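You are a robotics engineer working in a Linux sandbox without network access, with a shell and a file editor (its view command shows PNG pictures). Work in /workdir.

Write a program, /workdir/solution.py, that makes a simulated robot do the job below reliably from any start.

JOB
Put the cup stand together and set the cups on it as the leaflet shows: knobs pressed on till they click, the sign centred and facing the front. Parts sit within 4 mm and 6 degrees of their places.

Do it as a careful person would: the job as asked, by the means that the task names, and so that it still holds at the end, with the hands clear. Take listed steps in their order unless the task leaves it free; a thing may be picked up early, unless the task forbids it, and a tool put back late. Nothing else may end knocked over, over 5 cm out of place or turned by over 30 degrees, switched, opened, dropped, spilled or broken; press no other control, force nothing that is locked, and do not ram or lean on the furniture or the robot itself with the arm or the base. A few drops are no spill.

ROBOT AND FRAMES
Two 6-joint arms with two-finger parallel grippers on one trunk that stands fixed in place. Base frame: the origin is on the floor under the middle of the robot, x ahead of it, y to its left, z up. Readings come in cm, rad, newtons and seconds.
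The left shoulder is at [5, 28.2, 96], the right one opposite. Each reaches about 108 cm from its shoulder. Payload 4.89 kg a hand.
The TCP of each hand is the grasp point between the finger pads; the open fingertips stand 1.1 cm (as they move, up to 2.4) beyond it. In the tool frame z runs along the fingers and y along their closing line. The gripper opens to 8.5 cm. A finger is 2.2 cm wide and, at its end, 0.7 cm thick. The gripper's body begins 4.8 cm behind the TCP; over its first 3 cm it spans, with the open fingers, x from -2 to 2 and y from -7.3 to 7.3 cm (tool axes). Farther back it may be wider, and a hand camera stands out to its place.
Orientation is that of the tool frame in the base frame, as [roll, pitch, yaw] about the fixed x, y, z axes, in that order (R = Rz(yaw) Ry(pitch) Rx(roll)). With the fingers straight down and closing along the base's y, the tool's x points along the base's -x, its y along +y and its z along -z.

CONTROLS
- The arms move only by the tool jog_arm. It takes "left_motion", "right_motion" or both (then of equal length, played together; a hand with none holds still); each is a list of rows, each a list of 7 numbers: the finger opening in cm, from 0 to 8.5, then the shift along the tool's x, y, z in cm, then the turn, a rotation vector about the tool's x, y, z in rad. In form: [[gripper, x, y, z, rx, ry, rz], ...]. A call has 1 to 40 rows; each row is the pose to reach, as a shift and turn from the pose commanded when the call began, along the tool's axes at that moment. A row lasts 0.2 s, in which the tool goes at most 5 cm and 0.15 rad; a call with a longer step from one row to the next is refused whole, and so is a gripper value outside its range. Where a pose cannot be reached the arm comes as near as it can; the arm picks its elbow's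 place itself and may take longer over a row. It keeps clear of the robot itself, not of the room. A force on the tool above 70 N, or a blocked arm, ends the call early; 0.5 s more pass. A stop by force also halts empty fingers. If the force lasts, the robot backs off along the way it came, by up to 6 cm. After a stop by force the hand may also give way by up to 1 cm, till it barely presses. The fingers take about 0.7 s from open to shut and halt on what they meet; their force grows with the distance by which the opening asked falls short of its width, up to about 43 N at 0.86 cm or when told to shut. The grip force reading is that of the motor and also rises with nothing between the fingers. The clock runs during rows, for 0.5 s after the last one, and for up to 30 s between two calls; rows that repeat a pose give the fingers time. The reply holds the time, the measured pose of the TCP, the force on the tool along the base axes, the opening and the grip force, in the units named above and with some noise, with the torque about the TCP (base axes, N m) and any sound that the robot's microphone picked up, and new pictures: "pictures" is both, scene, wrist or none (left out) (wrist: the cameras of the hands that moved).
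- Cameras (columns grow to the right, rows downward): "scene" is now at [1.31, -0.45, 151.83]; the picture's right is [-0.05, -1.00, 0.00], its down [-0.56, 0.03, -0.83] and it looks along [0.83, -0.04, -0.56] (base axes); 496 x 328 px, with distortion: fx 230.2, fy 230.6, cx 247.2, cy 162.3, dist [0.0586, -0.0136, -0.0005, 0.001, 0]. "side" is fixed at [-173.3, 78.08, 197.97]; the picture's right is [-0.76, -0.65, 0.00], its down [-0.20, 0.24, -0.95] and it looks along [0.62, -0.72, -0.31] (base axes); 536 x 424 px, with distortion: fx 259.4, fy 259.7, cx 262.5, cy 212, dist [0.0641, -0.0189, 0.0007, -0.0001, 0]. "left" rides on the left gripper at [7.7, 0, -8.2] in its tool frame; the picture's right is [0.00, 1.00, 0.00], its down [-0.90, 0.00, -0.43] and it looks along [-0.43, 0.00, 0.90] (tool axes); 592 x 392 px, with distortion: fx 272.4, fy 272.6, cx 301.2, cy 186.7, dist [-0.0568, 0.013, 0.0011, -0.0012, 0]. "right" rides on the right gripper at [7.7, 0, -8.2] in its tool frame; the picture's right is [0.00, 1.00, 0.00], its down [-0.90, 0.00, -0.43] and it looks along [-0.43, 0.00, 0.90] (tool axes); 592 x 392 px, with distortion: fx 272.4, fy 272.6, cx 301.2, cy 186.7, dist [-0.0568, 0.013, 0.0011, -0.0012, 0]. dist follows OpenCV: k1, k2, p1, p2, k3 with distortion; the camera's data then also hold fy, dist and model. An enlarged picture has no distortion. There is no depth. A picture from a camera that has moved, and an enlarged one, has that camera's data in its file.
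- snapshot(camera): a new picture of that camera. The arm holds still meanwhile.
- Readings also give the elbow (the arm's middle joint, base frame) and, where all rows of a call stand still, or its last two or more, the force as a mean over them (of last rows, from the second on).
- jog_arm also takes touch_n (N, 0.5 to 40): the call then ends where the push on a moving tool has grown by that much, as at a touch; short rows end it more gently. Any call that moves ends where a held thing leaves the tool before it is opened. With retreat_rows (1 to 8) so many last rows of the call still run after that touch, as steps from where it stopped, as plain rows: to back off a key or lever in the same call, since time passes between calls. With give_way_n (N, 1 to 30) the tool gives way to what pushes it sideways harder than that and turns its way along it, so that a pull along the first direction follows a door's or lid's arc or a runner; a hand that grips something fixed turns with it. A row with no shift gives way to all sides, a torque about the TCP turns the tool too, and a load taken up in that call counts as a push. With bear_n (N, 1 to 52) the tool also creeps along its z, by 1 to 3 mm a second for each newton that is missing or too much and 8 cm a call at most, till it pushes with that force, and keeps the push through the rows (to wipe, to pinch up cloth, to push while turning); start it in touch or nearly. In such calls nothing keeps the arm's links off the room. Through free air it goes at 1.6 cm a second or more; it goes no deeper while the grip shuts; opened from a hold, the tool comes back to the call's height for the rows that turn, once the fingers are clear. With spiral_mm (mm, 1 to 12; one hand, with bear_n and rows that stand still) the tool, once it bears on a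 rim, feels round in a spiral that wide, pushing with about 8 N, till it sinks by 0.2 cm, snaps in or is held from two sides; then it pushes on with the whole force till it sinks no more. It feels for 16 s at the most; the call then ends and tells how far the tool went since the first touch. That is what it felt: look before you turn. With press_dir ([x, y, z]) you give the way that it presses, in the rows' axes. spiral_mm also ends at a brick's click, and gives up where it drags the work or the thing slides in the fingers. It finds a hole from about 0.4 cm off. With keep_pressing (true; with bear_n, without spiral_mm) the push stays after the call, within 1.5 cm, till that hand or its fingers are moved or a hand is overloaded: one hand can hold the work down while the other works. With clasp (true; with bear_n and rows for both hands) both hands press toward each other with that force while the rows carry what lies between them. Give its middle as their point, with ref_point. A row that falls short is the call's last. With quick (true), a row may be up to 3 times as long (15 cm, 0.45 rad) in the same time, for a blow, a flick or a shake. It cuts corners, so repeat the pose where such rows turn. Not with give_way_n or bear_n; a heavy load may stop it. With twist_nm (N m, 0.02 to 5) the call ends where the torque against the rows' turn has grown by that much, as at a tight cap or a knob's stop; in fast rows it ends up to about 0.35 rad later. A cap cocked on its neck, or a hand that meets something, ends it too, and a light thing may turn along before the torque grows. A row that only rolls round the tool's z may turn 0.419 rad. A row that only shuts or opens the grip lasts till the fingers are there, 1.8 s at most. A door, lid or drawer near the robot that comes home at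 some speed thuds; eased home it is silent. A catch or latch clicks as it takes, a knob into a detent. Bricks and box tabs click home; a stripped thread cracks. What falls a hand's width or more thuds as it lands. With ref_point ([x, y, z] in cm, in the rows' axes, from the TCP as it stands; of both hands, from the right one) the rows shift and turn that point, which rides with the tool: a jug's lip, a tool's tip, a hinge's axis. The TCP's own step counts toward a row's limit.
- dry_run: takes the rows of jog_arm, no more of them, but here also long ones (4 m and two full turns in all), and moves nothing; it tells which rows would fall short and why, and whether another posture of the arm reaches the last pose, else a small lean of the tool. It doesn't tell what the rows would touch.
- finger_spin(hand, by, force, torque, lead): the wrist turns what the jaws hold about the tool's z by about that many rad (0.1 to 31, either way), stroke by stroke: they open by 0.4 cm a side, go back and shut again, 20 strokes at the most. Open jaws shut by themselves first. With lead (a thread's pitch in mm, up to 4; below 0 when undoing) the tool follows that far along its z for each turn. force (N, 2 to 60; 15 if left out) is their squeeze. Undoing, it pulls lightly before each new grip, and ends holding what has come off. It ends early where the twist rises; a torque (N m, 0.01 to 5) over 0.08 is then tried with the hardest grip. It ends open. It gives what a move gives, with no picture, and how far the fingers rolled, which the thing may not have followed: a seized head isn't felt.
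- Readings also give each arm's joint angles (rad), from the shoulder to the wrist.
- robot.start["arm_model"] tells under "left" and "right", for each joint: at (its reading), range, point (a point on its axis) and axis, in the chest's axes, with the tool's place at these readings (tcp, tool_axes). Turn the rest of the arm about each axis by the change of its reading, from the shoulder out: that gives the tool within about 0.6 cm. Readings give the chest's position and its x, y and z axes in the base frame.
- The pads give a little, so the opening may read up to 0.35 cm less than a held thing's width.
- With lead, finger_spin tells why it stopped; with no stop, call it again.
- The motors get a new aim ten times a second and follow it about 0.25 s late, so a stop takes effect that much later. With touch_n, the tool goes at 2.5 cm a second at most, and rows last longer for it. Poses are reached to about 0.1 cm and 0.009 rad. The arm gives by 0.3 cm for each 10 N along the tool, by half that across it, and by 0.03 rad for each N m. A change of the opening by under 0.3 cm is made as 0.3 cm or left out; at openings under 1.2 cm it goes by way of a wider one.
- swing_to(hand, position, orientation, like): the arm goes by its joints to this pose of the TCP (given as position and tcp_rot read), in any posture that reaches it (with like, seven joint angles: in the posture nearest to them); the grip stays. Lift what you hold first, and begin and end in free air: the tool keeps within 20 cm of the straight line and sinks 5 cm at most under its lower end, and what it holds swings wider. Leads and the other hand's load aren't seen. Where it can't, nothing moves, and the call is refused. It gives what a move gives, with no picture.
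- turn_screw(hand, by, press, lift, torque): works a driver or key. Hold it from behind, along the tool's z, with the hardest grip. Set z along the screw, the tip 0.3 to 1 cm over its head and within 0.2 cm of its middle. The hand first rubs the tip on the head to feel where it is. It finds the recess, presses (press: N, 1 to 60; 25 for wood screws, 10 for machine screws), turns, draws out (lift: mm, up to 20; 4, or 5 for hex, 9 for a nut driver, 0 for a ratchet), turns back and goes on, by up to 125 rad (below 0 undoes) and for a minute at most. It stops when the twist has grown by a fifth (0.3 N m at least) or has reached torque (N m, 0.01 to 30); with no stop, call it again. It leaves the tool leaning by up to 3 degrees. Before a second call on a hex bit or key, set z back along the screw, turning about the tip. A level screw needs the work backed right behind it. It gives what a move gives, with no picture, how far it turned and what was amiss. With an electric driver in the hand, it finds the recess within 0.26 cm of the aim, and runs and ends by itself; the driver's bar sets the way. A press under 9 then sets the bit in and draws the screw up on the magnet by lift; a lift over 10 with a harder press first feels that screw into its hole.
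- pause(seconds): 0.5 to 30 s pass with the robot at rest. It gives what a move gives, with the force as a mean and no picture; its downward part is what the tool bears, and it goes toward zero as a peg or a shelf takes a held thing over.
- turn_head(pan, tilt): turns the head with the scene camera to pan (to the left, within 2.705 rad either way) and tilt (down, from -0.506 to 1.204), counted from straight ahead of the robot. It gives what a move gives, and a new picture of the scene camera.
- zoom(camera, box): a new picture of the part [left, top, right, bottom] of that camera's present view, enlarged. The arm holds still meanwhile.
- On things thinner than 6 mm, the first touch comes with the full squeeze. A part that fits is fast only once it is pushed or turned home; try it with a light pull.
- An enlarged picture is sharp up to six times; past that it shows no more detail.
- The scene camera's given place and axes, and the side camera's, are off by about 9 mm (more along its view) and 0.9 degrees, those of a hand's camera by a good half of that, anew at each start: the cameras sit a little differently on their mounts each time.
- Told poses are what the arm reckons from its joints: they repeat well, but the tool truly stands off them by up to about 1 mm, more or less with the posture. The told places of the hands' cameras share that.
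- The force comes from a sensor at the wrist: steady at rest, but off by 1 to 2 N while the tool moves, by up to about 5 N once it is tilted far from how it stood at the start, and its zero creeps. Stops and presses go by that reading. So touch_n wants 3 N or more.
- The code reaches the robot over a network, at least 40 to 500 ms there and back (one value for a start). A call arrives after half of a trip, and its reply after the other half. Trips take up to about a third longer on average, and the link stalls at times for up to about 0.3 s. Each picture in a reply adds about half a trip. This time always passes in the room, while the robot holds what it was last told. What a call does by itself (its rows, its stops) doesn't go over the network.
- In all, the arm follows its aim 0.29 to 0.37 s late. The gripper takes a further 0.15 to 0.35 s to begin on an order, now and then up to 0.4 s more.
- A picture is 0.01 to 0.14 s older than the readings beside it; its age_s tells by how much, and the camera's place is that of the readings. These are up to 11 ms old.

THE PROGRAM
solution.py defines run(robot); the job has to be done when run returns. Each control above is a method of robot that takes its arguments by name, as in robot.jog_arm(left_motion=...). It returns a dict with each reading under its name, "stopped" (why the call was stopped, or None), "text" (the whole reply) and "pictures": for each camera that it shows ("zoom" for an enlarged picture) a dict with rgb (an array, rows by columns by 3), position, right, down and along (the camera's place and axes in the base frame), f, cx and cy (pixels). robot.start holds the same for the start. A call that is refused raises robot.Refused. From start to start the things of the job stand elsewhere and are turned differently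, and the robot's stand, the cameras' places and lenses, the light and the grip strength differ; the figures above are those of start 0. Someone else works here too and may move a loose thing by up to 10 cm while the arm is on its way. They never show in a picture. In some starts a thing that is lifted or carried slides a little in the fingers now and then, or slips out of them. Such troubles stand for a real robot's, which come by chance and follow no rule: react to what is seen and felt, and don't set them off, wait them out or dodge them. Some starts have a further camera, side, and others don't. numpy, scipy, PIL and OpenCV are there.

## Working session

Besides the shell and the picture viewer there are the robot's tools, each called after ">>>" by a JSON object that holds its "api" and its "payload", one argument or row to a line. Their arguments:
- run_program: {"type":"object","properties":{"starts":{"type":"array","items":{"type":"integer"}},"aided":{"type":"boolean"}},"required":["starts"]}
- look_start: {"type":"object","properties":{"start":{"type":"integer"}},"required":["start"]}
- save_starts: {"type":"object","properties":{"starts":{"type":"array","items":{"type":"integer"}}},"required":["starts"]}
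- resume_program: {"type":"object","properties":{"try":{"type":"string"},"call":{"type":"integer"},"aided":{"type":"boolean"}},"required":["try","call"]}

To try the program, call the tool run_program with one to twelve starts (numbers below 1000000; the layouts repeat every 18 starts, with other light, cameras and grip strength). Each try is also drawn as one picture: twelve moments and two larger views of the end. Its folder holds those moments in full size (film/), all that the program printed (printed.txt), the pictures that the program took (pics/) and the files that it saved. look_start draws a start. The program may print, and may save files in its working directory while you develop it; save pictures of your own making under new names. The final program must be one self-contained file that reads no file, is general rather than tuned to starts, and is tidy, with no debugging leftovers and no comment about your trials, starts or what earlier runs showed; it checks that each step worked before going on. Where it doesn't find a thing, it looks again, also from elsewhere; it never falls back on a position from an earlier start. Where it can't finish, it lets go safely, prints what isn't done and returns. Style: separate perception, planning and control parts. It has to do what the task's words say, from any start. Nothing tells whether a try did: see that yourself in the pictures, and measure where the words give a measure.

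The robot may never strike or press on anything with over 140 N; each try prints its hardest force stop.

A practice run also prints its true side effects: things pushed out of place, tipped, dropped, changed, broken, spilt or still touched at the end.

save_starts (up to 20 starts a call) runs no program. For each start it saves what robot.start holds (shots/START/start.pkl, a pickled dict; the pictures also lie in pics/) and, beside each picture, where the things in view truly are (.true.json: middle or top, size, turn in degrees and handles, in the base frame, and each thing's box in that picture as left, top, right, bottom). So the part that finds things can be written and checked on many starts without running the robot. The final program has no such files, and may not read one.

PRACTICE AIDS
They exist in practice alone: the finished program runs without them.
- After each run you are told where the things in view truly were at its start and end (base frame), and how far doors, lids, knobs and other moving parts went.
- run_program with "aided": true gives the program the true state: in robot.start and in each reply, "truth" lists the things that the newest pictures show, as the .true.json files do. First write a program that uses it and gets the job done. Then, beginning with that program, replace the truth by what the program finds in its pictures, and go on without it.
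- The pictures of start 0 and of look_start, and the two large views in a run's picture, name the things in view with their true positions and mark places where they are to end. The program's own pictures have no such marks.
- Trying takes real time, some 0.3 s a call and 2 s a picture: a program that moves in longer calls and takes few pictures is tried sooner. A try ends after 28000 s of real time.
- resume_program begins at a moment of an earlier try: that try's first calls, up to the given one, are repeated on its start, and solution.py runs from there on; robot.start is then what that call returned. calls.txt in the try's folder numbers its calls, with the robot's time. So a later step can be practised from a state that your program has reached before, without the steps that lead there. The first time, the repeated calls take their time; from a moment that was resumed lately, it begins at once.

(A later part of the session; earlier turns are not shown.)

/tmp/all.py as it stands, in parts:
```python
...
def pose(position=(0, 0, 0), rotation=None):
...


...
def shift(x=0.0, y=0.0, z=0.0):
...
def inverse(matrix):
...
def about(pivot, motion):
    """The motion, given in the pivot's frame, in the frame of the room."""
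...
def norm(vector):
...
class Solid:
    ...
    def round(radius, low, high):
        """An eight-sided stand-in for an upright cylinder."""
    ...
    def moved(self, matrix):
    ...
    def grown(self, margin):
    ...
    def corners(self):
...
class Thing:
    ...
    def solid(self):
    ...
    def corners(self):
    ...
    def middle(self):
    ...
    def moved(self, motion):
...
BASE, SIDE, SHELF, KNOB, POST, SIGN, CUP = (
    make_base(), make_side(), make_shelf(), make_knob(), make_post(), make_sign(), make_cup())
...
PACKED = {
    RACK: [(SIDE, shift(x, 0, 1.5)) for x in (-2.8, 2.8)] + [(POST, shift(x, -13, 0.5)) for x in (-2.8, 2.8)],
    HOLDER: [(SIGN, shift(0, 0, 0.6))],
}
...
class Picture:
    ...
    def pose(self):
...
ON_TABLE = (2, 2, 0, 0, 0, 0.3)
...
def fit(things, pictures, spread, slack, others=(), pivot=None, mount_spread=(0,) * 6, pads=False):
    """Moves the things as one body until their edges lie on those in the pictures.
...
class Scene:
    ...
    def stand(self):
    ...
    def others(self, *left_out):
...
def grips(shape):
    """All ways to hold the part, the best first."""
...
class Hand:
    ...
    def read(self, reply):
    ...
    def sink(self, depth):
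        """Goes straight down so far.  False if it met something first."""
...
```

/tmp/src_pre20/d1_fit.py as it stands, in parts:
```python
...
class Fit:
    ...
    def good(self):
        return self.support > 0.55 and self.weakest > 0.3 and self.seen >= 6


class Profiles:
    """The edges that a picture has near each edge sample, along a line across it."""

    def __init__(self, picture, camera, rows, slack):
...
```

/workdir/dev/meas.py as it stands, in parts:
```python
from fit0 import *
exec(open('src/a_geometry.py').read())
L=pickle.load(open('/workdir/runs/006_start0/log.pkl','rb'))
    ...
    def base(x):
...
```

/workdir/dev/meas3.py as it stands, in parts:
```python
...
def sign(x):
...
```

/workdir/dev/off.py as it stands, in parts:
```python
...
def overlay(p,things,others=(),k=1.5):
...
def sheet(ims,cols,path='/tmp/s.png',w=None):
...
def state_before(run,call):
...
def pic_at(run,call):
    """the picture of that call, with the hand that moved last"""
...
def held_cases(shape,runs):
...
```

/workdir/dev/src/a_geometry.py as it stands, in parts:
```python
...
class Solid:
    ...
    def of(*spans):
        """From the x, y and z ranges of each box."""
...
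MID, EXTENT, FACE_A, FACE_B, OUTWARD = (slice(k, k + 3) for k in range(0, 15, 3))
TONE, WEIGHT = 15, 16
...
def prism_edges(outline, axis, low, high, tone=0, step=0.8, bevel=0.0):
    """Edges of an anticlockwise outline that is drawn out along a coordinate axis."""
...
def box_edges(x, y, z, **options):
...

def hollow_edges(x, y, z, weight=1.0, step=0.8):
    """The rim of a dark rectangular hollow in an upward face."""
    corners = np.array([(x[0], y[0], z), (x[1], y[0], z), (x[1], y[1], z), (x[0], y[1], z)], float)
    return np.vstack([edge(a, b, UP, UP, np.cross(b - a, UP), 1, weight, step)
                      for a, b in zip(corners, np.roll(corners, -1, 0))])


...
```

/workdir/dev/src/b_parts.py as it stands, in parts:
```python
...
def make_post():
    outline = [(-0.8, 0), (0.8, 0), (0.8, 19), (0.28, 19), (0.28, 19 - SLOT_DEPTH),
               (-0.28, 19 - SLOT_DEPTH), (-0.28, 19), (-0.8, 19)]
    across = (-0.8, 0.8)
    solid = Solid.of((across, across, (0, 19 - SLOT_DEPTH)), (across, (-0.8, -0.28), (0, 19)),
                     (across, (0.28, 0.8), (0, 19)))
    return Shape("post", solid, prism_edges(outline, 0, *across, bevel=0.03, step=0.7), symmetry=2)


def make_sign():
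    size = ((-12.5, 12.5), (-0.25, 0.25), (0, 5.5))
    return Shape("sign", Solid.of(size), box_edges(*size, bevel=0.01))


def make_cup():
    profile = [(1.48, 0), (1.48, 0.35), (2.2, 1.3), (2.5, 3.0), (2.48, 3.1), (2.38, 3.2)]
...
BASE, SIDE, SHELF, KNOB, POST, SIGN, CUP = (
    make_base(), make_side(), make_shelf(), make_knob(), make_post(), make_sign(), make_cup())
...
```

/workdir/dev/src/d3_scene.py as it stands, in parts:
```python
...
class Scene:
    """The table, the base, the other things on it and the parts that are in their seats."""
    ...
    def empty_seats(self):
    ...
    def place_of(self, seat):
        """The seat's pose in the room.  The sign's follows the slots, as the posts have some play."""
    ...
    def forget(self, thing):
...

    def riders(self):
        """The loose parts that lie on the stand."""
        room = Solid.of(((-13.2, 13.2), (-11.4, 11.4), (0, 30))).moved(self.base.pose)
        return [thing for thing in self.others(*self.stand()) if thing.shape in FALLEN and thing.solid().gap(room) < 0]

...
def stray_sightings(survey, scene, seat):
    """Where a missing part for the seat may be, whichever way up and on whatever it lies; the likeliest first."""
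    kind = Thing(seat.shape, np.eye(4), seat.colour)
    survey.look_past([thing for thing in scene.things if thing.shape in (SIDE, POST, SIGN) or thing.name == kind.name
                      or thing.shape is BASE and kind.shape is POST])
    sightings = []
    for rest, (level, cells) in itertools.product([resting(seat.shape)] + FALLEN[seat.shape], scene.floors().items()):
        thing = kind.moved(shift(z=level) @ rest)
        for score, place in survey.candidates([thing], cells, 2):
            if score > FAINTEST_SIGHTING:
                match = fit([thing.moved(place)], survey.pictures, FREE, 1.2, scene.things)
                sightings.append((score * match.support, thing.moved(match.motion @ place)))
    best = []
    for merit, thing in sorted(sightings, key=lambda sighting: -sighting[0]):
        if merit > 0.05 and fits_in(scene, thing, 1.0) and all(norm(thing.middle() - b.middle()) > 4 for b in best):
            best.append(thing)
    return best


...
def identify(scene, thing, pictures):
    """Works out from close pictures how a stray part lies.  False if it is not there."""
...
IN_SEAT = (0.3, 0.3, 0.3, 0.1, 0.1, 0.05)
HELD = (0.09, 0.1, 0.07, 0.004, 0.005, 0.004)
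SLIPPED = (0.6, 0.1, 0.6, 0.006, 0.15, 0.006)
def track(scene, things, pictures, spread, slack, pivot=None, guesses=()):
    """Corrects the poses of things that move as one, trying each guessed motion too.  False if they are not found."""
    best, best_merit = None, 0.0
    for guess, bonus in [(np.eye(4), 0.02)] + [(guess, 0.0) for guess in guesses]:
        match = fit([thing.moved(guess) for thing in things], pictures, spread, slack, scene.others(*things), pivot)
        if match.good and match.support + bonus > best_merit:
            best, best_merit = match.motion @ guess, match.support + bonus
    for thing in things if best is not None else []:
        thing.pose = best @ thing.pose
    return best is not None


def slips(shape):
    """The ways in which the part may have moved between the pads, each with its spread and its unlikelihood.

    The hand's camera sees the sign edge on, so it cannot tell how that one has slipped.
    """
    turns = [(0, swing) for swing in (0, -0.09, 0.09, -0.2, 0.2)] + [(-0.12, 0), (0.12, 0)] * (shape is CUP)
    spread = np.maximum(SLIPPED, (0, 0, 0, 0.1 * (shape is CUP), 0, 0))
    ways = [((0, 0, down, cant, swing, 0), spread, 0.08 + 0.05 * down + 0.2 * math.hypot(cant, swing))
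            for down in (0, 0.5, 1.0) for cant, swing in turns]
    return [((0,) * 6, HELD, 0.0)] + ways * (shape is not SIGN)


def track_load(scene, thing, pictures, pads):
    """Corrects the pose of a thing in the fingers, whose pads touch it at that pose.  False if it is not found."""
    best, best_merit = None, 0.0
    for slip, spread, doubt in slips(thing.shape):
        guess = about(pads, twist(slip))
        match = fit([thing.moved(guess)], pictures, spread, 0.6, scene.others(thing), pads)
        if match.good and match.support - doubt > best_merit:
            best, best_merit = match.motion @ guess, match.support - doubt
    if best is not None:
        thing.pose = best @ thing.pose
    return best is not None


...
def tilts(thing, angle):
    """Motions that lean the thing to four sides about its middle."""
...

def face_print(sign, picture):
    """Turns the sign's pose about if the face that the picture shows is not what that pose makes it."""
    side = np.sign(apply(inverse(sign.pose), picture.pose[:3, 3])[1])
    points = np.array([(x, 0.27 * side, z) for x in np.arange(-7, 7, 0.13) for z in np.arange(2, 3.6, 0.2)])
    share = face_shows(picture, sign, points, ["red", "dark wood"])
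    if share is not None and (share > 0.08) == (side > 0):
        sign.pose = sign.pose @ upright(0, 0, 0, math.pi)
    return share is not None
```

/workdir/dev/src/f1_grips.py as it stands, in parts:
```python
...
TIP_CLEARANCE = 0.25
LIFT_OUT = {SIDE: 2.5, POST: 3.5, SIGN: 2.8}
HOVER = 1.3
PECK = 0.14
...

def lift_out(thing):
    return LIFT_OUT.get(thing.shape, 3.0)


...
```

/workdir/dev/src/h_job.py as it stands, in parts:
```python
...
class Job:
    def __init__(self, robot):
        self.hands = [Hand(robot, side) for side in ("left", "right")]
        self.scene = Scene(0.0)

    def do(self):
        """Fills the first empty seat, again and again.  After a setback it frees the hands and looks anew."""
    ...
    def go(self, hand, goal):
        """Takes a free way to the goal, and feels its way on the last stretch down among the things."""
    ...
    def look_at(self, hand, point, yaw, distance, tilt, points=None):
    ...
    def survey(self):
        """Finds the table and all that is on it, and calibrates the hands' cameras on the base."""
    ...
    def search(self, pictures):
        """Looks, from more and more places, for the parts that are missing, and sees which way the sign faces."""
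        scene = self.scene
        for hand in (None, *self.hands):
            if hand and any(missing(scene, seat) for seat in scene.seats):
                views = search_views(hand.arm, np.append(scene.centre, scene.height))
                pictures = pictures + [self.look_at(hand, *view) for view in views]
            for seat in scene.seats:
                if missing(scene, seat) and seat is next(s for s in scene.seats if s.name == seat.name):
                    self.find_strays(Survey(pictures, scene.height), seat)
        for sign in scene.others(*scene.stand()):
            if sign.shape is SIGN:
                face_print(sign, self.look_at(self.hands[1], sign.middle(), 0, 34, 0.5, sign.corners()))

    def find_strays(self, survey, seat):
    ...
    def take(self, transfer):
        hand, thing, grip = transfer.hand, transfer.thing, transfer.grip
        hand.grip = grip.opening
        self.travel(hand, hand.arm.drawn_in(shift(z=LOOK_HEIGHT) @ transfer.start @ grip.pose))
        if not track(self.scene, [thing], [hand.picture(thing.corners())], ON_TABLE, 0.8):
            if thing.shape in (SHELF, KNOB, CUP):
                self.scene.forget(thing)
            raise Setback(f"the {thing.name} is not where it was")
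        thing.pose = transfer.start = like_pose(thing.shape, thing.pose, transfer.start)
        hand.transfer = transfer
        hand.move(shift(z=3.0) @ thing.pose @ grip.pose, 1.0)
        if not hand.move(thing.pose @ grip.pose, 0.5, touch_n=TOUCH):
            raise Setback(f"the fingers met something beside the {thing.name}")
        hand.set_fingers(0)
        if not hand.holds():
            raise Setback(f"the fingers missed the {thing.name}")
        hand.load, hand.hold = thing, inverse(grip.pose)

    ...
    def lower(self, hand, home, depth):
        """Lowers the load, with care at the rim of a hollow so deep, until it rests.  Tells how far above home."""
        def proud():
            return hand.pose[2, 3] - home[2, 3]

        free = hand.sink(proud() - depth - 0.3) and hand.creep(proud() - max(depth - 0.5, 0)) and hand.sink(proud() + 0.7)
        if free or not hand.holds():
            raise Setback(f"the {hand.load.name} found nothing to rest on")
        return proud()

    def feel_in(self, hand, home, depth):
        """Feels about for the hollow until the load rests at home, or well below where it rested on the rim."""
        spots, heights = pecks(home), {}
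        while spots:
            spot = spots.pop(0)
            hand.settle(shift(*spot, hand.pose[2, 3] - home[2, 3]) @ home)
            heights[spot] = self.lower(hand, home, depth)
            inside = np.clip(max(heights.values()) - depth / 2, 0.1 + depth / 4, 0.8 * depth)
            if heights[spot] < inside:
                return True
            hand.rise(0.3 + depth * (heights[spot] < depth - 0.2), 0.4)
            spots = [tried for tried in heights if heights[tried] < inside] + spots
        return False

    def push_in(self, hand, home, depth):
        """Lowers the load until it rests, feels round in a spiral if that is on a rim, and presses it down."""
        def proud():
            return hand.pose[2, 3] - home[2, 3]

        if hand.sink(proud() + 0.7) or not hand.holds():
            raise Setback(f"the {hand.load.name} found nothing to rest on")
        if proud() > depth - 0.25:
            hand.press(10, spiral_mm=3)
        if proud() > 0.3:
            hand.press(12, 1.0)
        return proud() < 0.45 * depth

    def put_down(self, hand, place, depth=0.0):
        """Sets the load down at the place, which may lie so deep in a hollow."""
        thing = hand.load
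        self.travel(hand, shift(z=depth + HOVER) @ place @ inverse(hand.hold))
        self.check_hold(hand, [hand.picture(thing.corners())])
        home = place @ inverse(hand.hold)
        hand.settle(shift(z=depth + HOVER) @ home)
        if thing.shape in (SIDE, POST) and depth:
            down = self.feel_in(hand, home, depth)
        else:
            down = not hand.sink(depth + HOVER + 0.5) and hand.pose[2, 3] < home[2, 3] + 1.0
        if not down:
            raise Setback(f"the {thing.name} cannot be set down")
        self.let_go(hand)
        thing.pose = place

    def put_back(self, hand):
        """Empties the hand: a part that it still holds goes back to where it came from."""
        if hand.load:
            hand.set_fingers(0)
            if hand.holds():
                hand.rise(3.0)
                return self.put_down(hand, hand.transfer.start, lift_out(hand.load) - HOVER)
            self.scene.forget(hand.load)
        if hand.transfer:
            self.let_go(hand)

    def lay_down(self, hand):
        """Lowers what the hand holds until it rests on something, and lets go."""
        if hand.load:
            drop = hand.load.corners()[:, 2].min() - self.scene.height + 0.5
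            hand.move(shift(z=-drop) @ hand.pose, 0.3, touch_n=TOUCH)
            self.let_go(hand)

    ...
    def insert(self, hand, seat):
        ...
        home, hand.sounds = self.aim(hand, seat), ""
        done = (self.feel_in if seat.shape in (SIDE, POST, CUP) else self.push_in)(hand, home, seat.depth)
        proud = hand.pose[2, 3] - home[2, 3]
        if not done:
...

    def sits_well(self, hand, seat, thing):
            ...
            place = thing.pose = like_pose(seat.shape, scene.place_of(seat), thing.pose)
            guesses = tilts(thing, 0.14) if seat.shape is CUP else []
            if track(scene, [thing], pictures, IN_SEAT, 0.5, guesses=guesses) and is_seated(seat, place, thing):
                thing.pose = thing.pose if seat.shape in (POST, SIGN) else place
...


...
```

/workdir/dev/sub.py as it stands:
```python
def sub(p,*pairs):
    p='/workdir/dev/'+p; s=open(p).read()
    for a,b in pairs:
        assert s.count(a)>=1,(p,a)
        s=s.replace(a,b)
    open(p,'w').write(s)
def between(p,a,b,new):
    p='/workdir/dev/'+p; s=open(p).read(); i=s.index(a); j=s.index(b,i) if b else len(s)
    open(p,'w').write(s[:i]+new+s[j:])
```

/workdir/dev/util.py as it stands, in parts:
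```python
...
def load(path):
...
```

```bash
cd /workdir/dev && cp -r src /tmp/src_pre21 && cat > /tmp/e1.py <<'E'
exec(open('/workdir/dev/sub.py').read())
sub('src/a_geometry.py',
('''def hollow_edges(''','''def stress_ends(rows, axis):
    """Gives more weight to the edges across a long part, as they alone tell where it is lengthwise."""
    rows[rows[:, EXTENT][:, axis] == 0, WEIGHT] *= 3
    return rows


def hollow_edges('''))
sub('src/b_parts.py',
('prism_edges(outline, 0, *across, bevel=0.03, step=0.7), symmetry=2)','stress_ends(prism_edges(outline, 0, *across, bevel=0.03, step=0.7), 2), symmetry=2)'),
('Solid.of(size), box_edges(*size, bevel=0.01))\n\n\ndef make_cup','Solid.of(size), stress_ends(box_edges(*size, bevel=0.01), 0))\n\n\ndef make_cup'))
between('src/d3_scene.py','def slips(shape)','def track_load','''def slips(shape):
    """The ways in which the part may have moved between the pads, each with its spread and its unlikelihood.

    The hand's camera sees the sign edge on, so it can tell only how far that one is off to the side.
    """
    if shape is SIGN:
        return [((0, aside, 0, 0, 0, 0), HELD, abs(aside) / 3) for aside in (0, -0.15, 0.15)]
    turns = [(0, swing) for swing in (0, -0.09, 0.09, -0.2, 0.2)] + [(-0.12, 0), (0.12, 0)] * (shape is CUP)
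    downs = (0, 0.5, 1.0) + (1.6, 2.3) * (shape in (SIDE, POST))
    spread = np.maximum(SLIPPED, (0, 0, 0, 0.1 * (shape is CUP), 0, 0))
    return [((0,) * 6, HELD, 0.0)] + [((0, 0, down, cant, swing, 0), spread, 0.08 + 0.05 * down + 0.2 * math.hypot(cant, swing))
                                      for down in downs for cant, swing in turns]


''')
E
python /tmp/e1.py && python /tmp/h1.py post 020 && python /tmp/h1.py post 018 x
```

```text
115 416 1.6 held 0.98/0.97 [ 0.02 -0.1   0.02 -0.06  0.04 -0.01] best 0.98/0.97 [ 0.07 -0.05  0.11]
115 447 1.6 held 0.91/0.88 [-0.09 -0.15  0.02 -0.25 -0.08  0.06] best 0.93/0.92 [ 0.16 -0.3   0.43]
117 422 1.6 held 0.89/0.84 [ 0.04  0.06  0.09 -0.02 -0.18  0.  ] best 0.90/0.87 [ 0.23 -0.04  0.14]
117 453 1.6 held 0.86/0.35 [ 0.07  0.   -0.    0.04  0.19 -0.02] best 0.93/0.86 [ 0.21  0.07 -0.28]
119 383 1.6 held 0.93/0.89 [-0.06  0.01 -0.01 -0.02 -0.04 -0.  ] best 0.95/0.90 [  0.26   0.   -12.52]
119 415 1.6 held 0.90/0.84 [-0.06 -0.   -0.03 -0.06 -0.07  0.  ] best 0.90/0.84 [-0.06 -0.08 -0.16]
125 382 1.61 held 0.99/0.96 [ 0.07 -0.    0.02  0.   -0.01  0.01] best 0.99/0.96 [ 0.02  0.   -0.01]
125 413 1.61 held 0.90/0.89 [ 0.04 -0.06  0.04 -0.05  0.03 -0.02] best 0.91/0.89 [ 0.36 -0.13  2.71]
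129 363 1.6 held 0.87/0.36 [ 0.05  0.02 -0.01  0.06  0.27 -0.01] best 0.88/0.84 [ 1.06  0.11 -0.03]
129 395 1.6 held 0.86/0.81 [ 0.08 -0.02 -0.01 -0.    0.22 -0.  ] best 0.91/0.87 [-0.11  0.07 -0.05]
130 378 1.6 held 0.82/0.45 [-0.6   0.01  2.09 -0.07 -0.24 -0.02] best 0.98/0.97 [ 1.77 -0.06 -1.18]
130 580 1.6 held 0.65/0.40 [-0.6   0.03  2.51 -0.12 -1.54 -0.04] best 0.93/0.87 [ 2.51 -0.12 -1.54]
130 618 1.6 held 0.89/0.83 [ 0.01 -0.01 -0.02  0.02 -0.04  0.01] best 0.90/0.87 [-0.06  0.13  0.56]
131 445 1.6 held 0.76/0.43 [ 0.02 -0.    0.32  0.07  0.68  0.01] best 0.94/0.92 [0.33 0.08 0.69]
131 482 1.6 held 0.77/0.45 [-0.26 -0.02  0.26  0.12  0.39 -0.  ] best 0.86/0.84 [0.32 0.09 0.55]
132 372 1.59 held 0.99/0.99 [ 0.16  0.02  0.08 -0.03 -0.07 -0.01] best 0.99/0.99 [ 0.08 -0.03 -0.07]
132 401 1.59 held 0.95/0.94 [-0.01  0.01 -0.    0.04 -0.24 -0.  ] best 0.96/0.94 [-0.12  0.09 -0.59]
133 370 1.6 held 0.79/0.69 [-0.01  0.01 -0.02  0.11  0.13  0.03] best 0.80/0.69 [-0.02  0.17  0.15]
133 399 1.6 held 0.79/0.74 [ 0.09 -0.07  0.04  0.03  0.15 -0.03] best 0.79/0.75 [0.1  0.04 0.38]
134 382 1.6 held 0.81/0.64 [-0.08  0.02  0.17 -0.01  1.02 -0.01] best 0.92/0.87 [ 0.2  -0.01  1.06]
134 413 1.6 held 0.89/0.86 [ 0.02 -0.03 -0.01 -0.02  0.09 -0.01] best 0.90/0.87 [ 0.36 -0.13  0.96]
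135 335 1.61 held 0.94/0.88 [ 0.03  0.04  0.03  0.07 -0.09  0.01] best 0.94/0.88 [ 0.03  0.07 -0.09]
135 367 1.61 held 0.86/0.79 [-0.08  0.02  0.03  0.02 -0.24 -0.01] best 0.88/0.82 [-0.09  0.17  1.66]
136 389 1.6 held 0.98/0.94 [ 0.05  0.01  0.   -0.11  0.04 -0.03] best 0.98/0.93 [-0.05 -0.14 -0.06]
136 419 1.6 held 0.88/0.84 [-0.03  0.    0.04  0.17 -0.17 -0.06] best 0.88/0.84 [ 0.04  0.17 -0.17]
117 489 1.6 held 0.72/0.26 [ 0.05  0.01  0.29 -0.01 -0.25 -0.  ] best 0.94/0.84 [ 0.29 -0.01 -0.25]
125 356 1.61 held 0.66/0.19 [ 0.08 -0.02  1.27  0.12 -0.18 -0.01] best 0.99/0.99 [1.37 0.08 0.04]
```

```bash
cd /workdir/runs && for r in 020*; do awk -v r=${r#020_start} '/^INSERT/{s=$2; n=0; h=""} /peck/{n++; match($0,/ h [-0-9.]+/); h=h substr($0,RSTART+2,RLENGTH-2)} /SEATED (side|post|cup)/{ if (n>1 || $2!="cup") printf "%s %s%s[%s]; ", r, $2, ($4=="True"?"":"!"), (n>6? n " pecks" : h)}' $r/dev.log; echo; done
```

```text
115 side[ 0.05]; 115 side[ -0.00]; 115 post[ -0.00]; 115 post[ 1.43 1.61 1.59 0.01]; 
117 side[ 0.55 0.52 -0.03]; 117 side[ 0.75 0.76 0.76 0.76 -0.04]; 117 post[ -0.01]; 117 post[ 0.16]; 
119 side[ 0.12]; 119 side[ 0.03]; 119 post[ 0.05]; 119 post[ 0.02]; 
125 side[ 0.89 0.69 -0.06]; 125 side[ 0.02]; 125 post[ 0.04]; 125 post[ 0.27]; 
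129 side[ -0.03]; 129 side[ 0.03]; 129 post[ -0.03]; 129 post[ -0.03]; 
130 side[ 0.14]; 130 side[ 0.05]; 130 post![27 pecks]; 130 post![27 pecks]; 130 post![27 pecks]; 
131 side[ 0.47 0.39 0.30 0.13]; 131 side[ -0.03]; 131 side[ -0.01]; 131 post[ -0.09]; 131 post[ -0.05]; 
132 side[ -0.00]; 132 side[ 0.06]; 132 post[ 0.15]; 132 post[ -0.04]; 
133 side[ 0.04]; 133 side[ -0.00]; 133 post[ -0.05]; 133 post[ 0.01]; 
134 side[ 0.48 0.64 0.01]; 134 side[ 0.09]; 134 post[ 0.26]; 134 post[ -0.01]; 
135 side[ 0.16]; 135 side[ 0.02]; 135 post[ 0.03]; 135 post[ 1.63 0.06]; 
136 side[ 0.50 0.68 -0.11]; 136 side[ -0.05]; 136 post[ -0.01]; 136 post[ 0.04]; 
```

```bash
cd /workdir/dev && cat > /tmp/s3.py <<'E'
exec(open('/workdir/dev/off.py').read())
shape=POST; ims=[]
for run,call,name,g,tilt in held_cases(shape,['020_start129','020_start117','020_start131','020_start133','020_start134']):
    if call not in (363,453,445,482,370,382): continue
    p=pic_at(run,call); sc,_=state_before(run,call); sc.things=[t for t in sc.things if t in sc.stand()]
    cands=[h for h in grips(shape) if norm(h.pose[:3,3]-g.pose[:3,3])<.02 and abs(h.pose[2,2]-g.pose[2,2])<.01]
    g=max(cands,key=lambda h:((p.tool@inverse(h.pose))[2,2].round(2), abs((inverse(sc.base.pose)@p.tool@inverse(h.pose))[0,0])))
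    t=Thing(shape,p.tool@inverse(g.pose)); im=overlay(p,[t],sc.others(t),2.2); w=im.shape[1]; print(run,call,tilt,g.pose[:3,3])
    ims.append(im[:,w//2-160:w//2+160])
sheet(ims,6,w=320)
E
python /tmp/s3.py
```

```text
020_start129 363 -0.3 [ 0.18 -0.   17.07]
020_start117 453 0.3 [-0.18  0.   17.07]
020_start131 445 0.3 [ 0.    0.18 18.07]
020_start131 482 0.0 [ 0.   0.  17.1]
020_start133 370 0.3 [ 0.    0.18 18.07]
020_start134 382 0.3 [ 0.    0.18 18.07]
```

View /tmp/s.png

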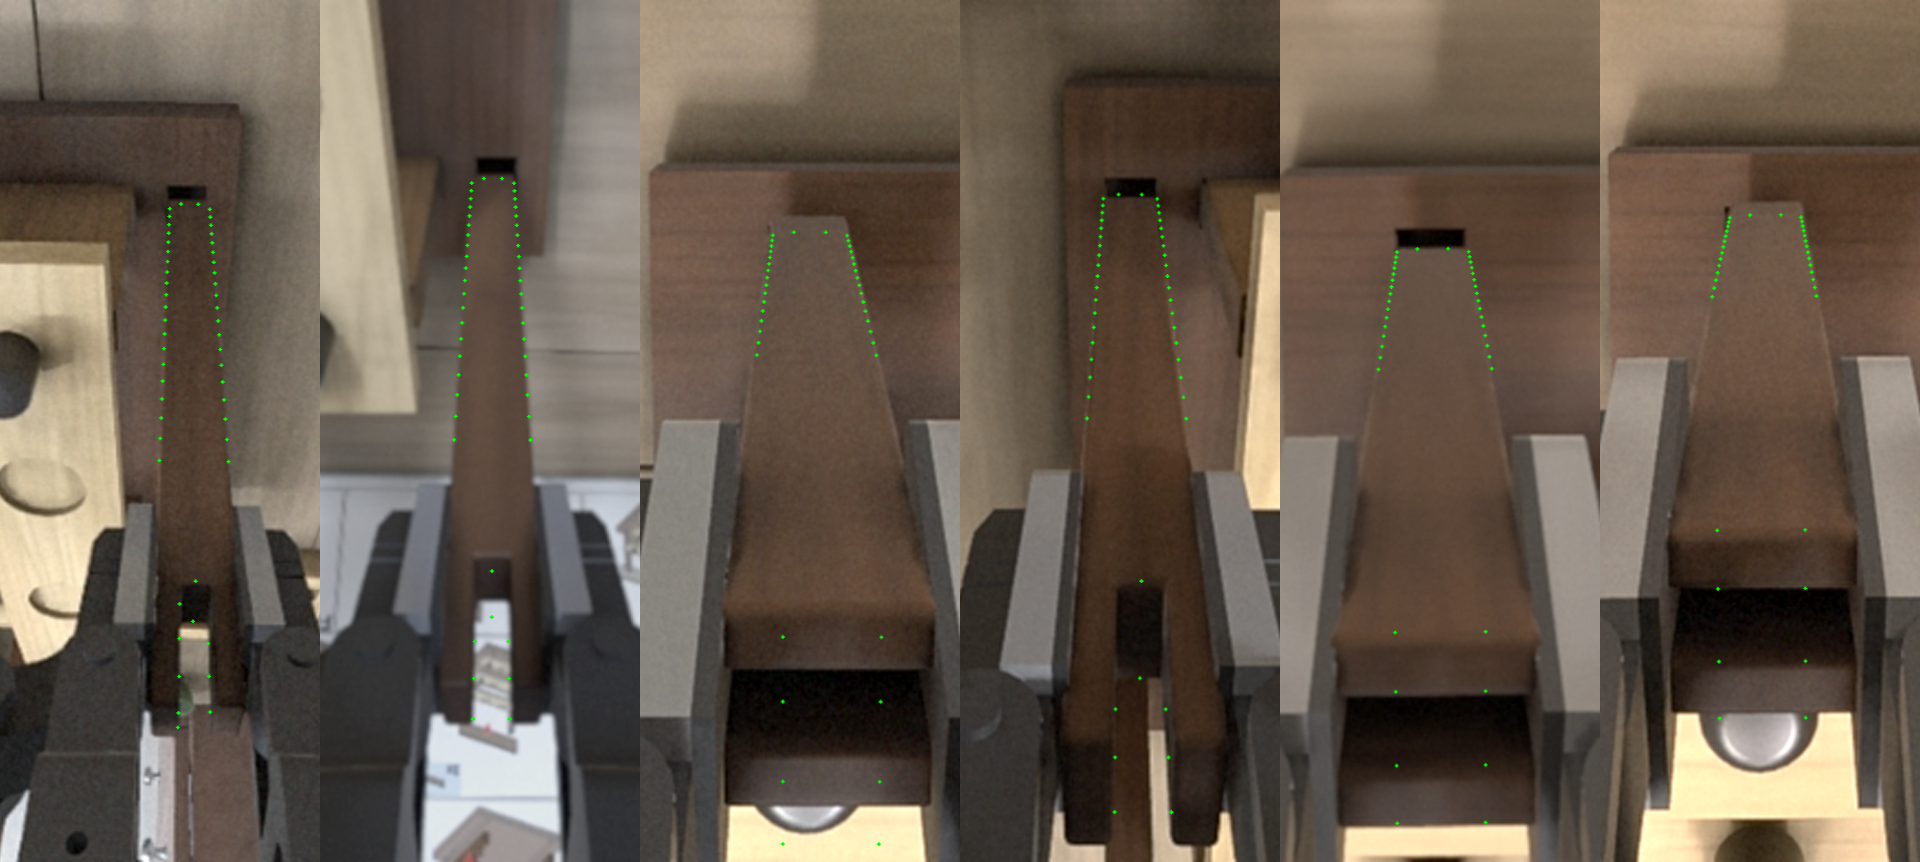

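```bash
cd /workdir/dev && cat > /tmp/e2.py <<'E'
exec(open('/workdir/dev/sub.py').read())
between('src/a_geometry.py','def stress_ends','def hollow_edges','''def stress_ends(rows, axis):
    """Splits the samples across a long part in three, as they alone tell where it is lengthwise."""
    across = rows[:, EXTENT][:, axis] == 0
    thirds = np.repeat(rows[across], 3, 0)
    thirds[:, MID] += np.tile((-0.8, 0, 0.8), across.sum())[:, None] * thirds[:, EXTENT]
    thirds[:, EXTENT] /= 2
    return np.vstack([rows[~across], thirds])


''')
E
python /tmp/e2.py && python /tmp/h1.py post 020 && python /tmp/h1.py post 018 x
```

```text
115 416 1.6 held 0.97/0.92 [ 0.02 -0.1   0.02 -0.05  0.05 -0.01] best 0.98/0.95 [ 0.11 -0.02  0.2 ]
115 447 1.6 held 0.90/0.88 [-0.08 -0.15  0.02 -0.25 -0.09  0.06] best 0.92/0.90 [ 0.15 -0.31  0.38]
117 422 1.6 held 0.88/0.83 [ 0.04  0.06  0.08 -0.02 -0.18  0.  ] best 0.89/0.84 [ 0.21 -0.04  0.08]
117 453 1.6 held 0.86/0.53 [ 0.1   0.    0.05  0.04  0.08 -0.02] best 0.95/0.93 [ 0.28  0.07 -0.16]
119 383 1.6 held 0.95/0.92 [-0.06  0.01 -0.01 -0.02 -0.04 -0.  ] best 1.00/1.00 [ 2.67  0.   -5.6 ]
119 415 1.6 held 0.89/0.84 [-0.06 -0.   -0.02 -0.06 -0.07  0.  ] best 0.89/0.86 [-0.06 -0.07 -0.15]
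125 382 1.61 held 0.99/0.95 [ 0.07 -0.    0.02  0.01 -0.02  0.01] best 0.99/0.95 [ 0.02  0.01 -0.02]
125 413 1.61 held 0.90/0.89 [ 0.04 -0.06  0.04 -0.05  0.02 -0.01] best 0.91/0.89 [ 0.16 -0.04  0.31]
129 363 1.6 held 0.86/0.43 [ 0.03  0.02 -0.02  0.06  0.28 -0.01] best 0.87/0.53 [0.15 0.07 1.47]
129 395 1.6 held 0.88/0.84 [ 0.09 -0.02 -0.01 -0.    0.22 -0.  ] best 0.91/0.87 [-0.14  0.08 -0.14]
130 378 1.6 held 0.85/0.50 [-0.61  0.01  2.09 -0.07 -0.23 -0.03] best 0.98/0.94 [ 1.77 -0.07 -1.16]
130 580 1.6 held 0.69/0.46 [-0.43  0.03  1.74 -0.08 -1.63 -0.01] best 0.95/0.91 [ 2.53 -0.12 -1.54]
130 618 1.6 held 0.87/0.83 [ 0.01 -0.01 -0.02  0.02 -0.04  0.01] best 0.89/0.86 [-0.21  0.02 -0.35]
131 445 1.6 held 0.71/0.37 [ 0.04 -0.    0.31  0.07  0.65  0.02] best 0.96/0.90 [0.33 0.06 0.69]
131 482 1.6 held 0.81/0.76 [-0.04 -0.04  0.01  0.11 -0.16 -0.04] best 0.86/0.85 [0.27 0.09 0.48]
132 372 1.59 held 0.99/0.99 [ 0.16  0.02  0.08 -0.03 -0.07 -0.01] best 0.99/0.99 [ 0.08 -0.03 -0.07]
132 401 1.59 held 0.94/0.89 [-0.01  0.01  0.    0.04 -0.23  0.  ] best 0.94/0.92 [-0.1   0.09 -0.56]
133 370 1.6 held 0.77/0.69 [-0.01  0.01 -0.02  0.11  0.13  0.03] best 0.79/0.71 [-0.06  0.17  0.08]
133 399 1.6 held 0.78/0.74 [ 0.09 -0.07  0.04  0.03  0.14 -0.02] best 0.78/0.74 [0.06 0.03 0.23]
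134 382 1.6 held 0.79/0.66 [-0.08  0.02  0.16 -0.01  1.01 -0.01] best 0.91/0.86 [ 0.2  -0.01  1.07]
134 413 1.6 held 0.88/0.86 [ 0.02 -0.03  0.   -0.02  0.07 -0.01] best 0.95/0.95 [ 0.12 -0.05  0.37]
135 335 1.61 held 0.94/0.92 [ 0.03  0.04  0.03  0.07 -0.08  0.01] best 0.94/0.92 [ 0.03  0.07 -0.08]
135 367 1.61 held 0.86/0.81 [-0.08  0.02  0.02  0.03 -0.25 -0.01] best 0.89/0.83 [-0.21  0.1  -0.49]
136 389 1.6 held 0.99/0.97 [ 0.05  0.01 -0.   -0.11  0.04 -0.03] best 0.99/0.97 [-0.08 -0.13 -0.1 ]
136 419 1.6 held 0.86/0.75 [-0.03  0.    0.04  0.18 -0.19 -0.06] best 0.86/0.75 [ 0.04  0.18 -0.19]
117 489 1.6 held 0.79/0.28 [ 0.05  0.01  0.29 -0.01 -0.24  0.  ] best 0.95/0.84 [ 0.3  -0.   -0.17]
125 356 1.61 held 0.77/0.28 [ 0.09 -0.02  1.26  0.12 -0.27 -0.  ] best 0.99/0.99 [ 1.3   0.11 -0.14]
```

```bash
cd /workdir/dev && (for s in side shelf knob cup; do python /tmp/h1.py $s 020 x > /tmp/before_$s.txt; done) && cat > /tmp/e3.py <<'E'
exec(open('/workdir/dev/sub.py').read())
sub('src/d3_scene.py',
('''        if match.good and match.support - doubt > best_merit:
            best, best_merit = match.motion @ guess, match.support - doubt''',
'''        if match.good and match.merit - doubt > best_merit:
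            best, best_merit = match.motion @ guess, match.merit - doubt'''),
('''        if match.good and match.support + bonus > best_merit:
            best, best_merit = match.motion @ guess, match.support + bonus''',
'''        if match.good and match.merit + bonus > best_merit:
            best, best_merit = match.motion @ guess, match.merit + bonus'''))
sub('src/d1_fit.py',
('''        return self.support > 0.55 and self.weakest > 0.3 and self.seen >= 6
''','''        return self.support > 0.55 and self.weakest > 0.3 and self.seen >= 6

    @property
    def merit(self):
        return 0.8 * self.support + 0.2 * self.weakest
'''))
E
python /tmp/e3.py; for s in side shelf knob cup; do python /tmp/h1.py $s 020 x > /tmp/after_$s.txt; echo $s $(wc -l < /tmp/before_$s.txt); diff /tmp/before_$s.txt /tmp/after_$s.txt; done; python /tmp/h1.py post 020 x;  python /tmp/h1.py sign 020; cat src/d2_search.py | sed -n 95,193p
```

```text
side 8
3,4c3,4
< 117 140 1.6 held 0.76/0.35 [ 0.14  0.02  0.05  0.02  0.01 -0.02] best 0.84/0.71 [0.1  0.05 0.11]
< 117 191 1.6 held 0.76/0.45 [ 0.13  0.02  0.08 -0.03  0.01  0.02] best 0.82/0.70 [ 0.19 -0.06  0.38]
---
> 117 140 1.6 held 0.76/0.35 [ 0.14  0.02  0.1   0.05  0.11 -0.03] best 0.84/0.71 [0.1  0.05 0.11]
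> 117 191 1.6 held 0.76/0.45 [ 0.12  0.02  0.17 -0.04  0.21  0.  ] best 0.82/0.70 [ 0.19 -0.06  0.38]
8a9
> 133 187 1.6 held 0.82/0.52 [-0.04 -0.03  0.08  0.01  0.73  0.03] best 0.87/0.81 [0.09 0.01 0.73]
shelf 6
6c6
< 134 243 5.6 held 0.70/0.40 [ 0.05 -0.04 -0.13  0.01  0.39 -0.18] best 0.83/0.69 [-0.11  0.01  0.54]
---
> 134 243 5.6 held 0.70/0.40 [ 0.03 -0.04 -0.11  0.01  0.54 -0.18] best 0.83/0.69 [-0.11  0.01  0.54]
knob 11
cup 1
115 447 1.6 held 0.90/0.88 [-0.08 -0.15  0.02 -0.25 -0.09  0.06] best 0.92/0.90 [ 0.15 -0.31  0.38]
117 453 1.6 held 0.86/0.53 [ 0.14  0.01  0.28  0.07 -0.09 -0.04] best 0.95/0.93 [ 0.28  0.07 -0.16]
130 378 1.6 held 0.85/0.50 [-0.61  0.01  2.09 -0.07 -0.23 -0.03] best 0.98/0.94 [ 1.77 -0.07 -1.16]
130 580 1.6 held 0.69/0.46 [-0.43  0.03  1.74 -0.08 -1.63 -0.01] best 0.95/0.91 [ 2.53 -0.12 -1.54]
131 445 1.6 held 0.71/0.37 [ 0.04 -0.    0.31  0.07  0.65  0.02] best 0.96/0.90 [0.33 0.06 0.69]
132 372 1.59 held 0.99/0.99 [ 0.16  0.02  0.08 -0.03 -0.07 -0.01] best 0.99/0.99 [ 0.08 -0.03 -0.07]
133 370 1.6 held 0.77/0.69 [-0.01  0.01 -0.02  0.11  0.13  0.03] best 0.79/0.71 [-0.06  0.17  0.08]
133 399 1.6 held 0.78/0.74 [ 0.09 -0.07  0.04  0.03  0.14 -0.02] best 0.78/0.74 [0.06 0.03 0.23]
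134 382 1.6 held 0.79/0.66 [-0.08  0.02  0.16 -0.01  1.01 -0.01] best 0.91/0.86 [ 0.2  -0.01  1.07]
115 493 0.48 held 0.66/0.61 [-0.   -0.04 -0.    0.06  0.01  0.03] best 0.66/0.61 [-0.    0.06  0.01]
115 555 0.48 held 0.88/0.86 [ 0.   -0.18  0.01 -0.06 -0.02 -0.06] best 0.88/0.86 [ 0.01 -0.06 -0.02]
117 485 0.48 held 1.00/1.00 [ 0.    0.   -0.    0.    0.01  0.01] best 1.00/1.00 [-0.    0.    0.01]
119 443 0.48 held 1.00/1.00 [-0.01  0.04 -0.01  0.    0.02 -0.02] best 1.00/1.00 [-0.01  0.    0.02]
125 444 0.49 held 1.00/1.00 [ 0.    0.    0.01  0.01 -0.03  0.06] best 1.00/1.00 [ 0.01  0.01 -0.03]
129 427 0.48 held 1.00/1.00 [ 0.   -0.02  0.01 -0.04 -0.02  0.02] best 1.00/1.00 [ 0.01 -0.04 -0.02]
131 512 0.48 held 1.00/1.00 [-0.   -0.03 -0.01 -0.01  0.02  0.  ] best 1.00/1.00 [-0.01 -0.01  0.02]
132 432 0.49 held 1.00/1.00 [ 0.    0.04  0.01  0.02 -0.02  0.03] best 1.00/1.00 [ 0.01  0.02 -0.02]
133 429 0.48 held 1.00/1.00 [ 0.   -0.02  0.01  0.   -0.02  0.05] best 1.00/1.00 [ 0.01  0.   -0.02]
134 443 0.48 held 1.00/1.00 [ 0.    0.02  0.01  0.02 -0.01  0.06] best 1.00/1.00 [ 0.01  0.02 -0.01]
135 405 0.48 held 1.00/1.00 [ 0.    0.04  0.    0.04 -0.02  0.08] best 1.00/1.00 [ 0.    0.04 -0.02]
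136 449 0.48 held 1.00/1.00 [ 0.    0.04  0.02  0.2  -0.03  0.01] best 1.00/1.00 [ 0.02  0.2  -0.03]
        if (names, low, high) not in self.columns:
            total = count = 0
            for picture, chance, hidden in zip(self.pictures, self.chances, self.hidden):
                image = sum(chance[name] for name in names)
                flats, shown = zip(*(from_above(picture, image, self.height + z, hidden) for z in {low, high}))
                weight = np.mean(shown, 0, np.float32)
                total, count = total + np.where(shown, flats, 1).min(0) * weight, count + weight
            self.columns[names, low, high] = total / np.maximum(count, 1)
        return self.columns[names, low, high]

    def table_outline(self):
        top = (self.column(("table", "light wood", "mid wood", "cream"), 0, 0) > 0.5).astype(np.uint8)
        top = cv2.morphologyEx(top, cv2.MORPH_CLOSE, np.ones((3, 3)))
        top = cv2.morphologyEx(top, cv2.MORPH_OPEN, np.ones((5, 5)))
        patches = cv2.findContours(top, cv2.RETR_EXTERNAL, cv2.CHAIN_APPROX_SIMPLE)[0]
        cells = max(patches, key=cv2.contourArea)[:, 0]
        return cv2.convexHull(GRID[cells[:, 1], cells[:, 0]].astype(np.float32))[:, 0]

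    def bare_table(self):
        """The cells on which nothing but the table shows."""
        top = (self.column(("table", "light wood"), 0, 0) > 0.5).astype(np.uint8)
        return cv2.morphologyEx(top, cv2.MORPH_CLOSE, np.ones((4, 4))) > 0

    def candidates(self, group, allowed, count, yaws=None):
        """The likeliest places, as scores and poses, of a group of things that rests at the origin."""
        radius = max(np.linalg.norm(thing.corners()[:, :2], axis=1).max() for thing in group)
        kernels = footprint_kernels(group, radius)
        best, best_yaw = np.full(GRID.shape[:2], -1.0, np.float32), np.zeros(GRID.shape[:2])
        for yaw in yaws_of(group[0], np.clip(1 / radius, 0.07, 0.4)) if yaws is None else yaws:
            score = 0
            for key, kernel in kernels.items():
                middle = (len(kernel) - 1) / 2
                spin = cv2.getRotationMatrix2D((middle, middle), math.degrees(yaw), 1)
                score += cv2.filter2D(self.column(*key), -1, cv2.warpAffine(kernel, spin, kernel.shape)) / len(kernels)
            best_yaw[score > best] = yaw
            best = np.maximum(best, score)
        best[~allowed] = -1
        found = []
        for _ in range(count):
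            cell = np.unravel_index(best.argmax(), best.shape)
            found.append((float(best[cell]), upright(*GRID[cell], self.height, best_yaw[cell])))
            best[covered(group[0].solid().grown(1.0).moved(found[-1][1]))] = -1
        return found

    def find(self, group, allowed, count=1):
        """Up to so many sightings of the group, the best first, each as its merit and its things."""
        sightings = []
        for score, place in self.candidates(group, allowed, count + 2):
            if score > FAINTEST_SIGHTING:
                things = [thing.moved(place) for thing in group]
                match = fit(things, self.pictures, ON_TABLE, 1.0, self.known)
                if match.support > 0.45:
                    sightings.append((score * match.support, [thing.moved(match.motion) for thing in things]))
        return sorted(sightings, key=lambda sighting: -sighting[0])[:count]


def yaws_of(thing, step):
    """Turns about the upright axis, so far apart, that make the thing look different."""
    return [0.0] if thing.shape.symmetry > 2 and abs(thing.pose[2, 2]) > 0.9 else np.arange(0, 2 * math.pi - 0.01, step)


def covered(solid, cells=GRID):
    """The cells over which a solid stands."""
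    mask = np.zeros(cells.shape[:2], np.uint8)
    for corners in solid.corners().reshape(-1, 8, 3):
        outline = np.round((corners[:, 1::-1] - cells[0, 0, ::-1]) / CELL * 16).astype(np.int32)
        cv2.fillConvexPoly(mask, cv2.convexHull(outline), 1, shift=4)
    return mask > 0


def footprint_kernels(group, radius):
    """For each material and pair of levels, a filter that likes it under the things and dislikes it around them."""
    span = np.arange(-math.ceil(radius / CELL) - 4, math.ceil(radius / CELL) + 5) * CELL
    cells = np.stack(np.meshgrid(span, span, indexing="ij"), -1)
    footprints = {}
    for thing in group:
        solid = thing.solid()
        for k in np.nonzero(8 * solid.halves.prod(1) > 2)[0]:
            box = Solid(solid.poses[k:k + 1], solid.halves[k:k + 1])
            low, high = np.sort(box.corners()[:, 2])[[0, -1]]
            key = made_of(thing), round(0.7 * low + 0.3 * high, 1), round(high - 0.2, 1)
            footprints[key] = footprints.get(key, False) | covered(box.grown(-0.15), cells)
    kernels = {}
    for key, inside in footprints.items():
        wider = cv2.dilate(inside.astype(np.uint8), cv2.getStructuringElement(cv2.MORPH_ELLIPSE, (7, 7)))
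        around = (wider > 0) & ~inside
        kernels[key] = (inside / inside.sum() - 0.7 * around / around.sum()).astype(np.float32)
    return kernels


def face_shows(picture, thing, points, names):
    """How much of these materials the picture shows at the thing's points; None if it shows too few of them."""
    points = apply(thing.pose, points)
    points = points[picture.shows(points) & ~thing.shape.screen.moved(thing.pose).hides(picture.pose[:3, 3], points)]
    if len(points) < 10:
        return None
    column, row = np.round(picture.pixels(points)).astype(int).T
    chance = materials(picture)
    return float(sum(chance[name][row, column] for name in names).mean())
```

```bash
cd /workdir/dev && cat > /tmp/e4.py <<'E'
exec(open('/workdir/dev/sub.py').read())
sub('src/f1_grips.py',
('LIFT_OUT = {SIDE: 2.5, POST: 3.5, SIGN: 2.8}\n','PACKED_DEPTH = {SIDE: 1.0, POST: 2.0, SIGN: 1.2}\n'),
('''def lift_out(thing):
    return LIFT_OUT.get(thing.shape, 3.0)
''','''def socket_depth(thing):
    """How deep the part may stand in whatever it is taken from."""
    return PACKED_DEPTH.get(thing.shape, 1.4)


def lift_out(thing):
    return socket_depth(thing) + 1.6
'''))
sub('src/d3_scene.py',
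('''    def riders(self):''','''    def berths(self, shape):
        """The places in the rack, in the holder and on the stand that are made for such a part."""
        places = [thing.pose @ place for thing in self.things for kind, place in PACKED.get(thing.shape, []) if kind is shape]
        return places + [self.place_of(seat) for seat in self.empty_seats() if seat.shape is shape]

    def riders(self):'''),
('''    best = []
    for merit, thing in sorted(sightings''','''    for place in scene.berths(seat.shape):
        match = fit([kind.moved(place)], survey.pictures, IN_SEAT, 0.8, scene.things)
        sightings += [(match.support, kind.moved(match.motion @ place))] * match.good
    best = []
    for merit, thing in sorted(sightings'''),
('''def face_print(''','''def nudges(thing):
    """Motions that shift the thing along its length."""
    return [about(thing.pose, shift(x)) for x in (-1.2, -0.6, 0.6, 1.2)]


def face_print('''))
sub('src/h_job.py',
('''        self.scene = Scene(0.0)

''','''        self.scene, self.missed = Scene(0.0), None

'''),
('''and sees which way the sign faces."""''','''and takes a look at the sign's face and ends."""'''),
('''                face_print(sign, self.look_at(self.hands[1], sign.middle(), 0, 34, 0.5, sign.corners()))
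''','''                picture = self.look_at(self.hands[1], sign.middle(), 0, 34, 0.5, sign.solid().grown(1.5).corners())
                track(scene, [sign], [picture], ON_TABLE, 0.5, guesses=nudges(sign))
                face_print(sign, picture)
'''),
('''            if thing.shape in (SHELF, KNOB, CUP):
                self.scene.forget(thing)
''','''            if thing.shape not in PACKED_DEPTH and thing.shape is not BASE or thing is self.missed is not self.scene.base:
                self.scene.forget(thing)
            self.missed = thing
'''),
('hand.sink(proud() + 0.7)\n','hand.sink(proud() + HOVER)\n'),
('if hand.sink(proud() + 0.7) or','if hand.sink(proud() + HOVER) or'),
('''        return proud() < 0.45 * depth
''','''        return proud() < (0.85 if hand.load.shape is SIGN else 0.45) * depth

    def set_in(self, hand, home, depth):
        return (self.feel_in if hand.load.shape in (SIDE, POST, CUP) else self.push_in)(hand, home, depth)
'''),
('''and presses it down."""
        def proud''','''and presses it down.

        The sign may end higher than home, as it may have slid in the fingers unseen.
        """
        def proud'''),
('''        if thing.shape in (SIDE, POST) and depth:
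            down = self.feel_in(hand, home, depth)''','''        if thing.shape in PACKED_DEPTH and depth:
            down = self.set_in(hand, home, depth)'''),
('lift_out(hand.load) - HOVER)','socket_depth(hand.load))'),
('''        """Lowers what the hand holds until it rests on something, and lets go."""
        if hand.load:
''','''        """Lowers what the hand holds until it rests on something, and lets go.  Where it ends is yet to be seen."""
        if hand.load:
            self.scene.forget(hand.load)
'''),
('done = (self.feel_in if seat.shape in (SIDE, POST, CUP) else self.push_in)(hand, home, seat.depth)','done = self.set_in(hand, home, seat.depth)'),
('''            guesses = tilts(thing, 0.14) if seat.shape is CUP else []
''','''            guesses = {CUP: tilts(thing, 0.14), SIGN: nudges(thing)}.get(seat.shape, [])
'''),
('''                return True
        return False


def run''','''                return True
        identify(scene, thing, pictures)
        return False


def run'''))
E
python /tmp/e4.py; grep -n "BASE" src/h_job.py | head; grep -n "forget" src/*.py
```

```text
116:        for view in BASE_VIEWS:
167:            if thing.shape not in PACKED_DEPTH and thing.shape is not BASE or thing is self.missed is not self.scene.base:
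307:        pictures = [self.look_at(hand, site[:3, 3], *view) for view in BASE_VIEWS[:2]]
src/d3_scene.py:38:    def forget(self, thing):
src/d3_scene.py:299:    """Brings the scene up to date: follows what is about in its place and forgets what is not."""
src/d3_scene.py:307:            scene.forget(thing)
src/h_job.py:168:                self.scene.forget(thing)
src/h_job.py:264:            self.scene.forget(hand.load)
src/h_job.py:271:            self.scene.forget(hand.load)
src/h_job.py:282:            self.scene.forget(thing)
```

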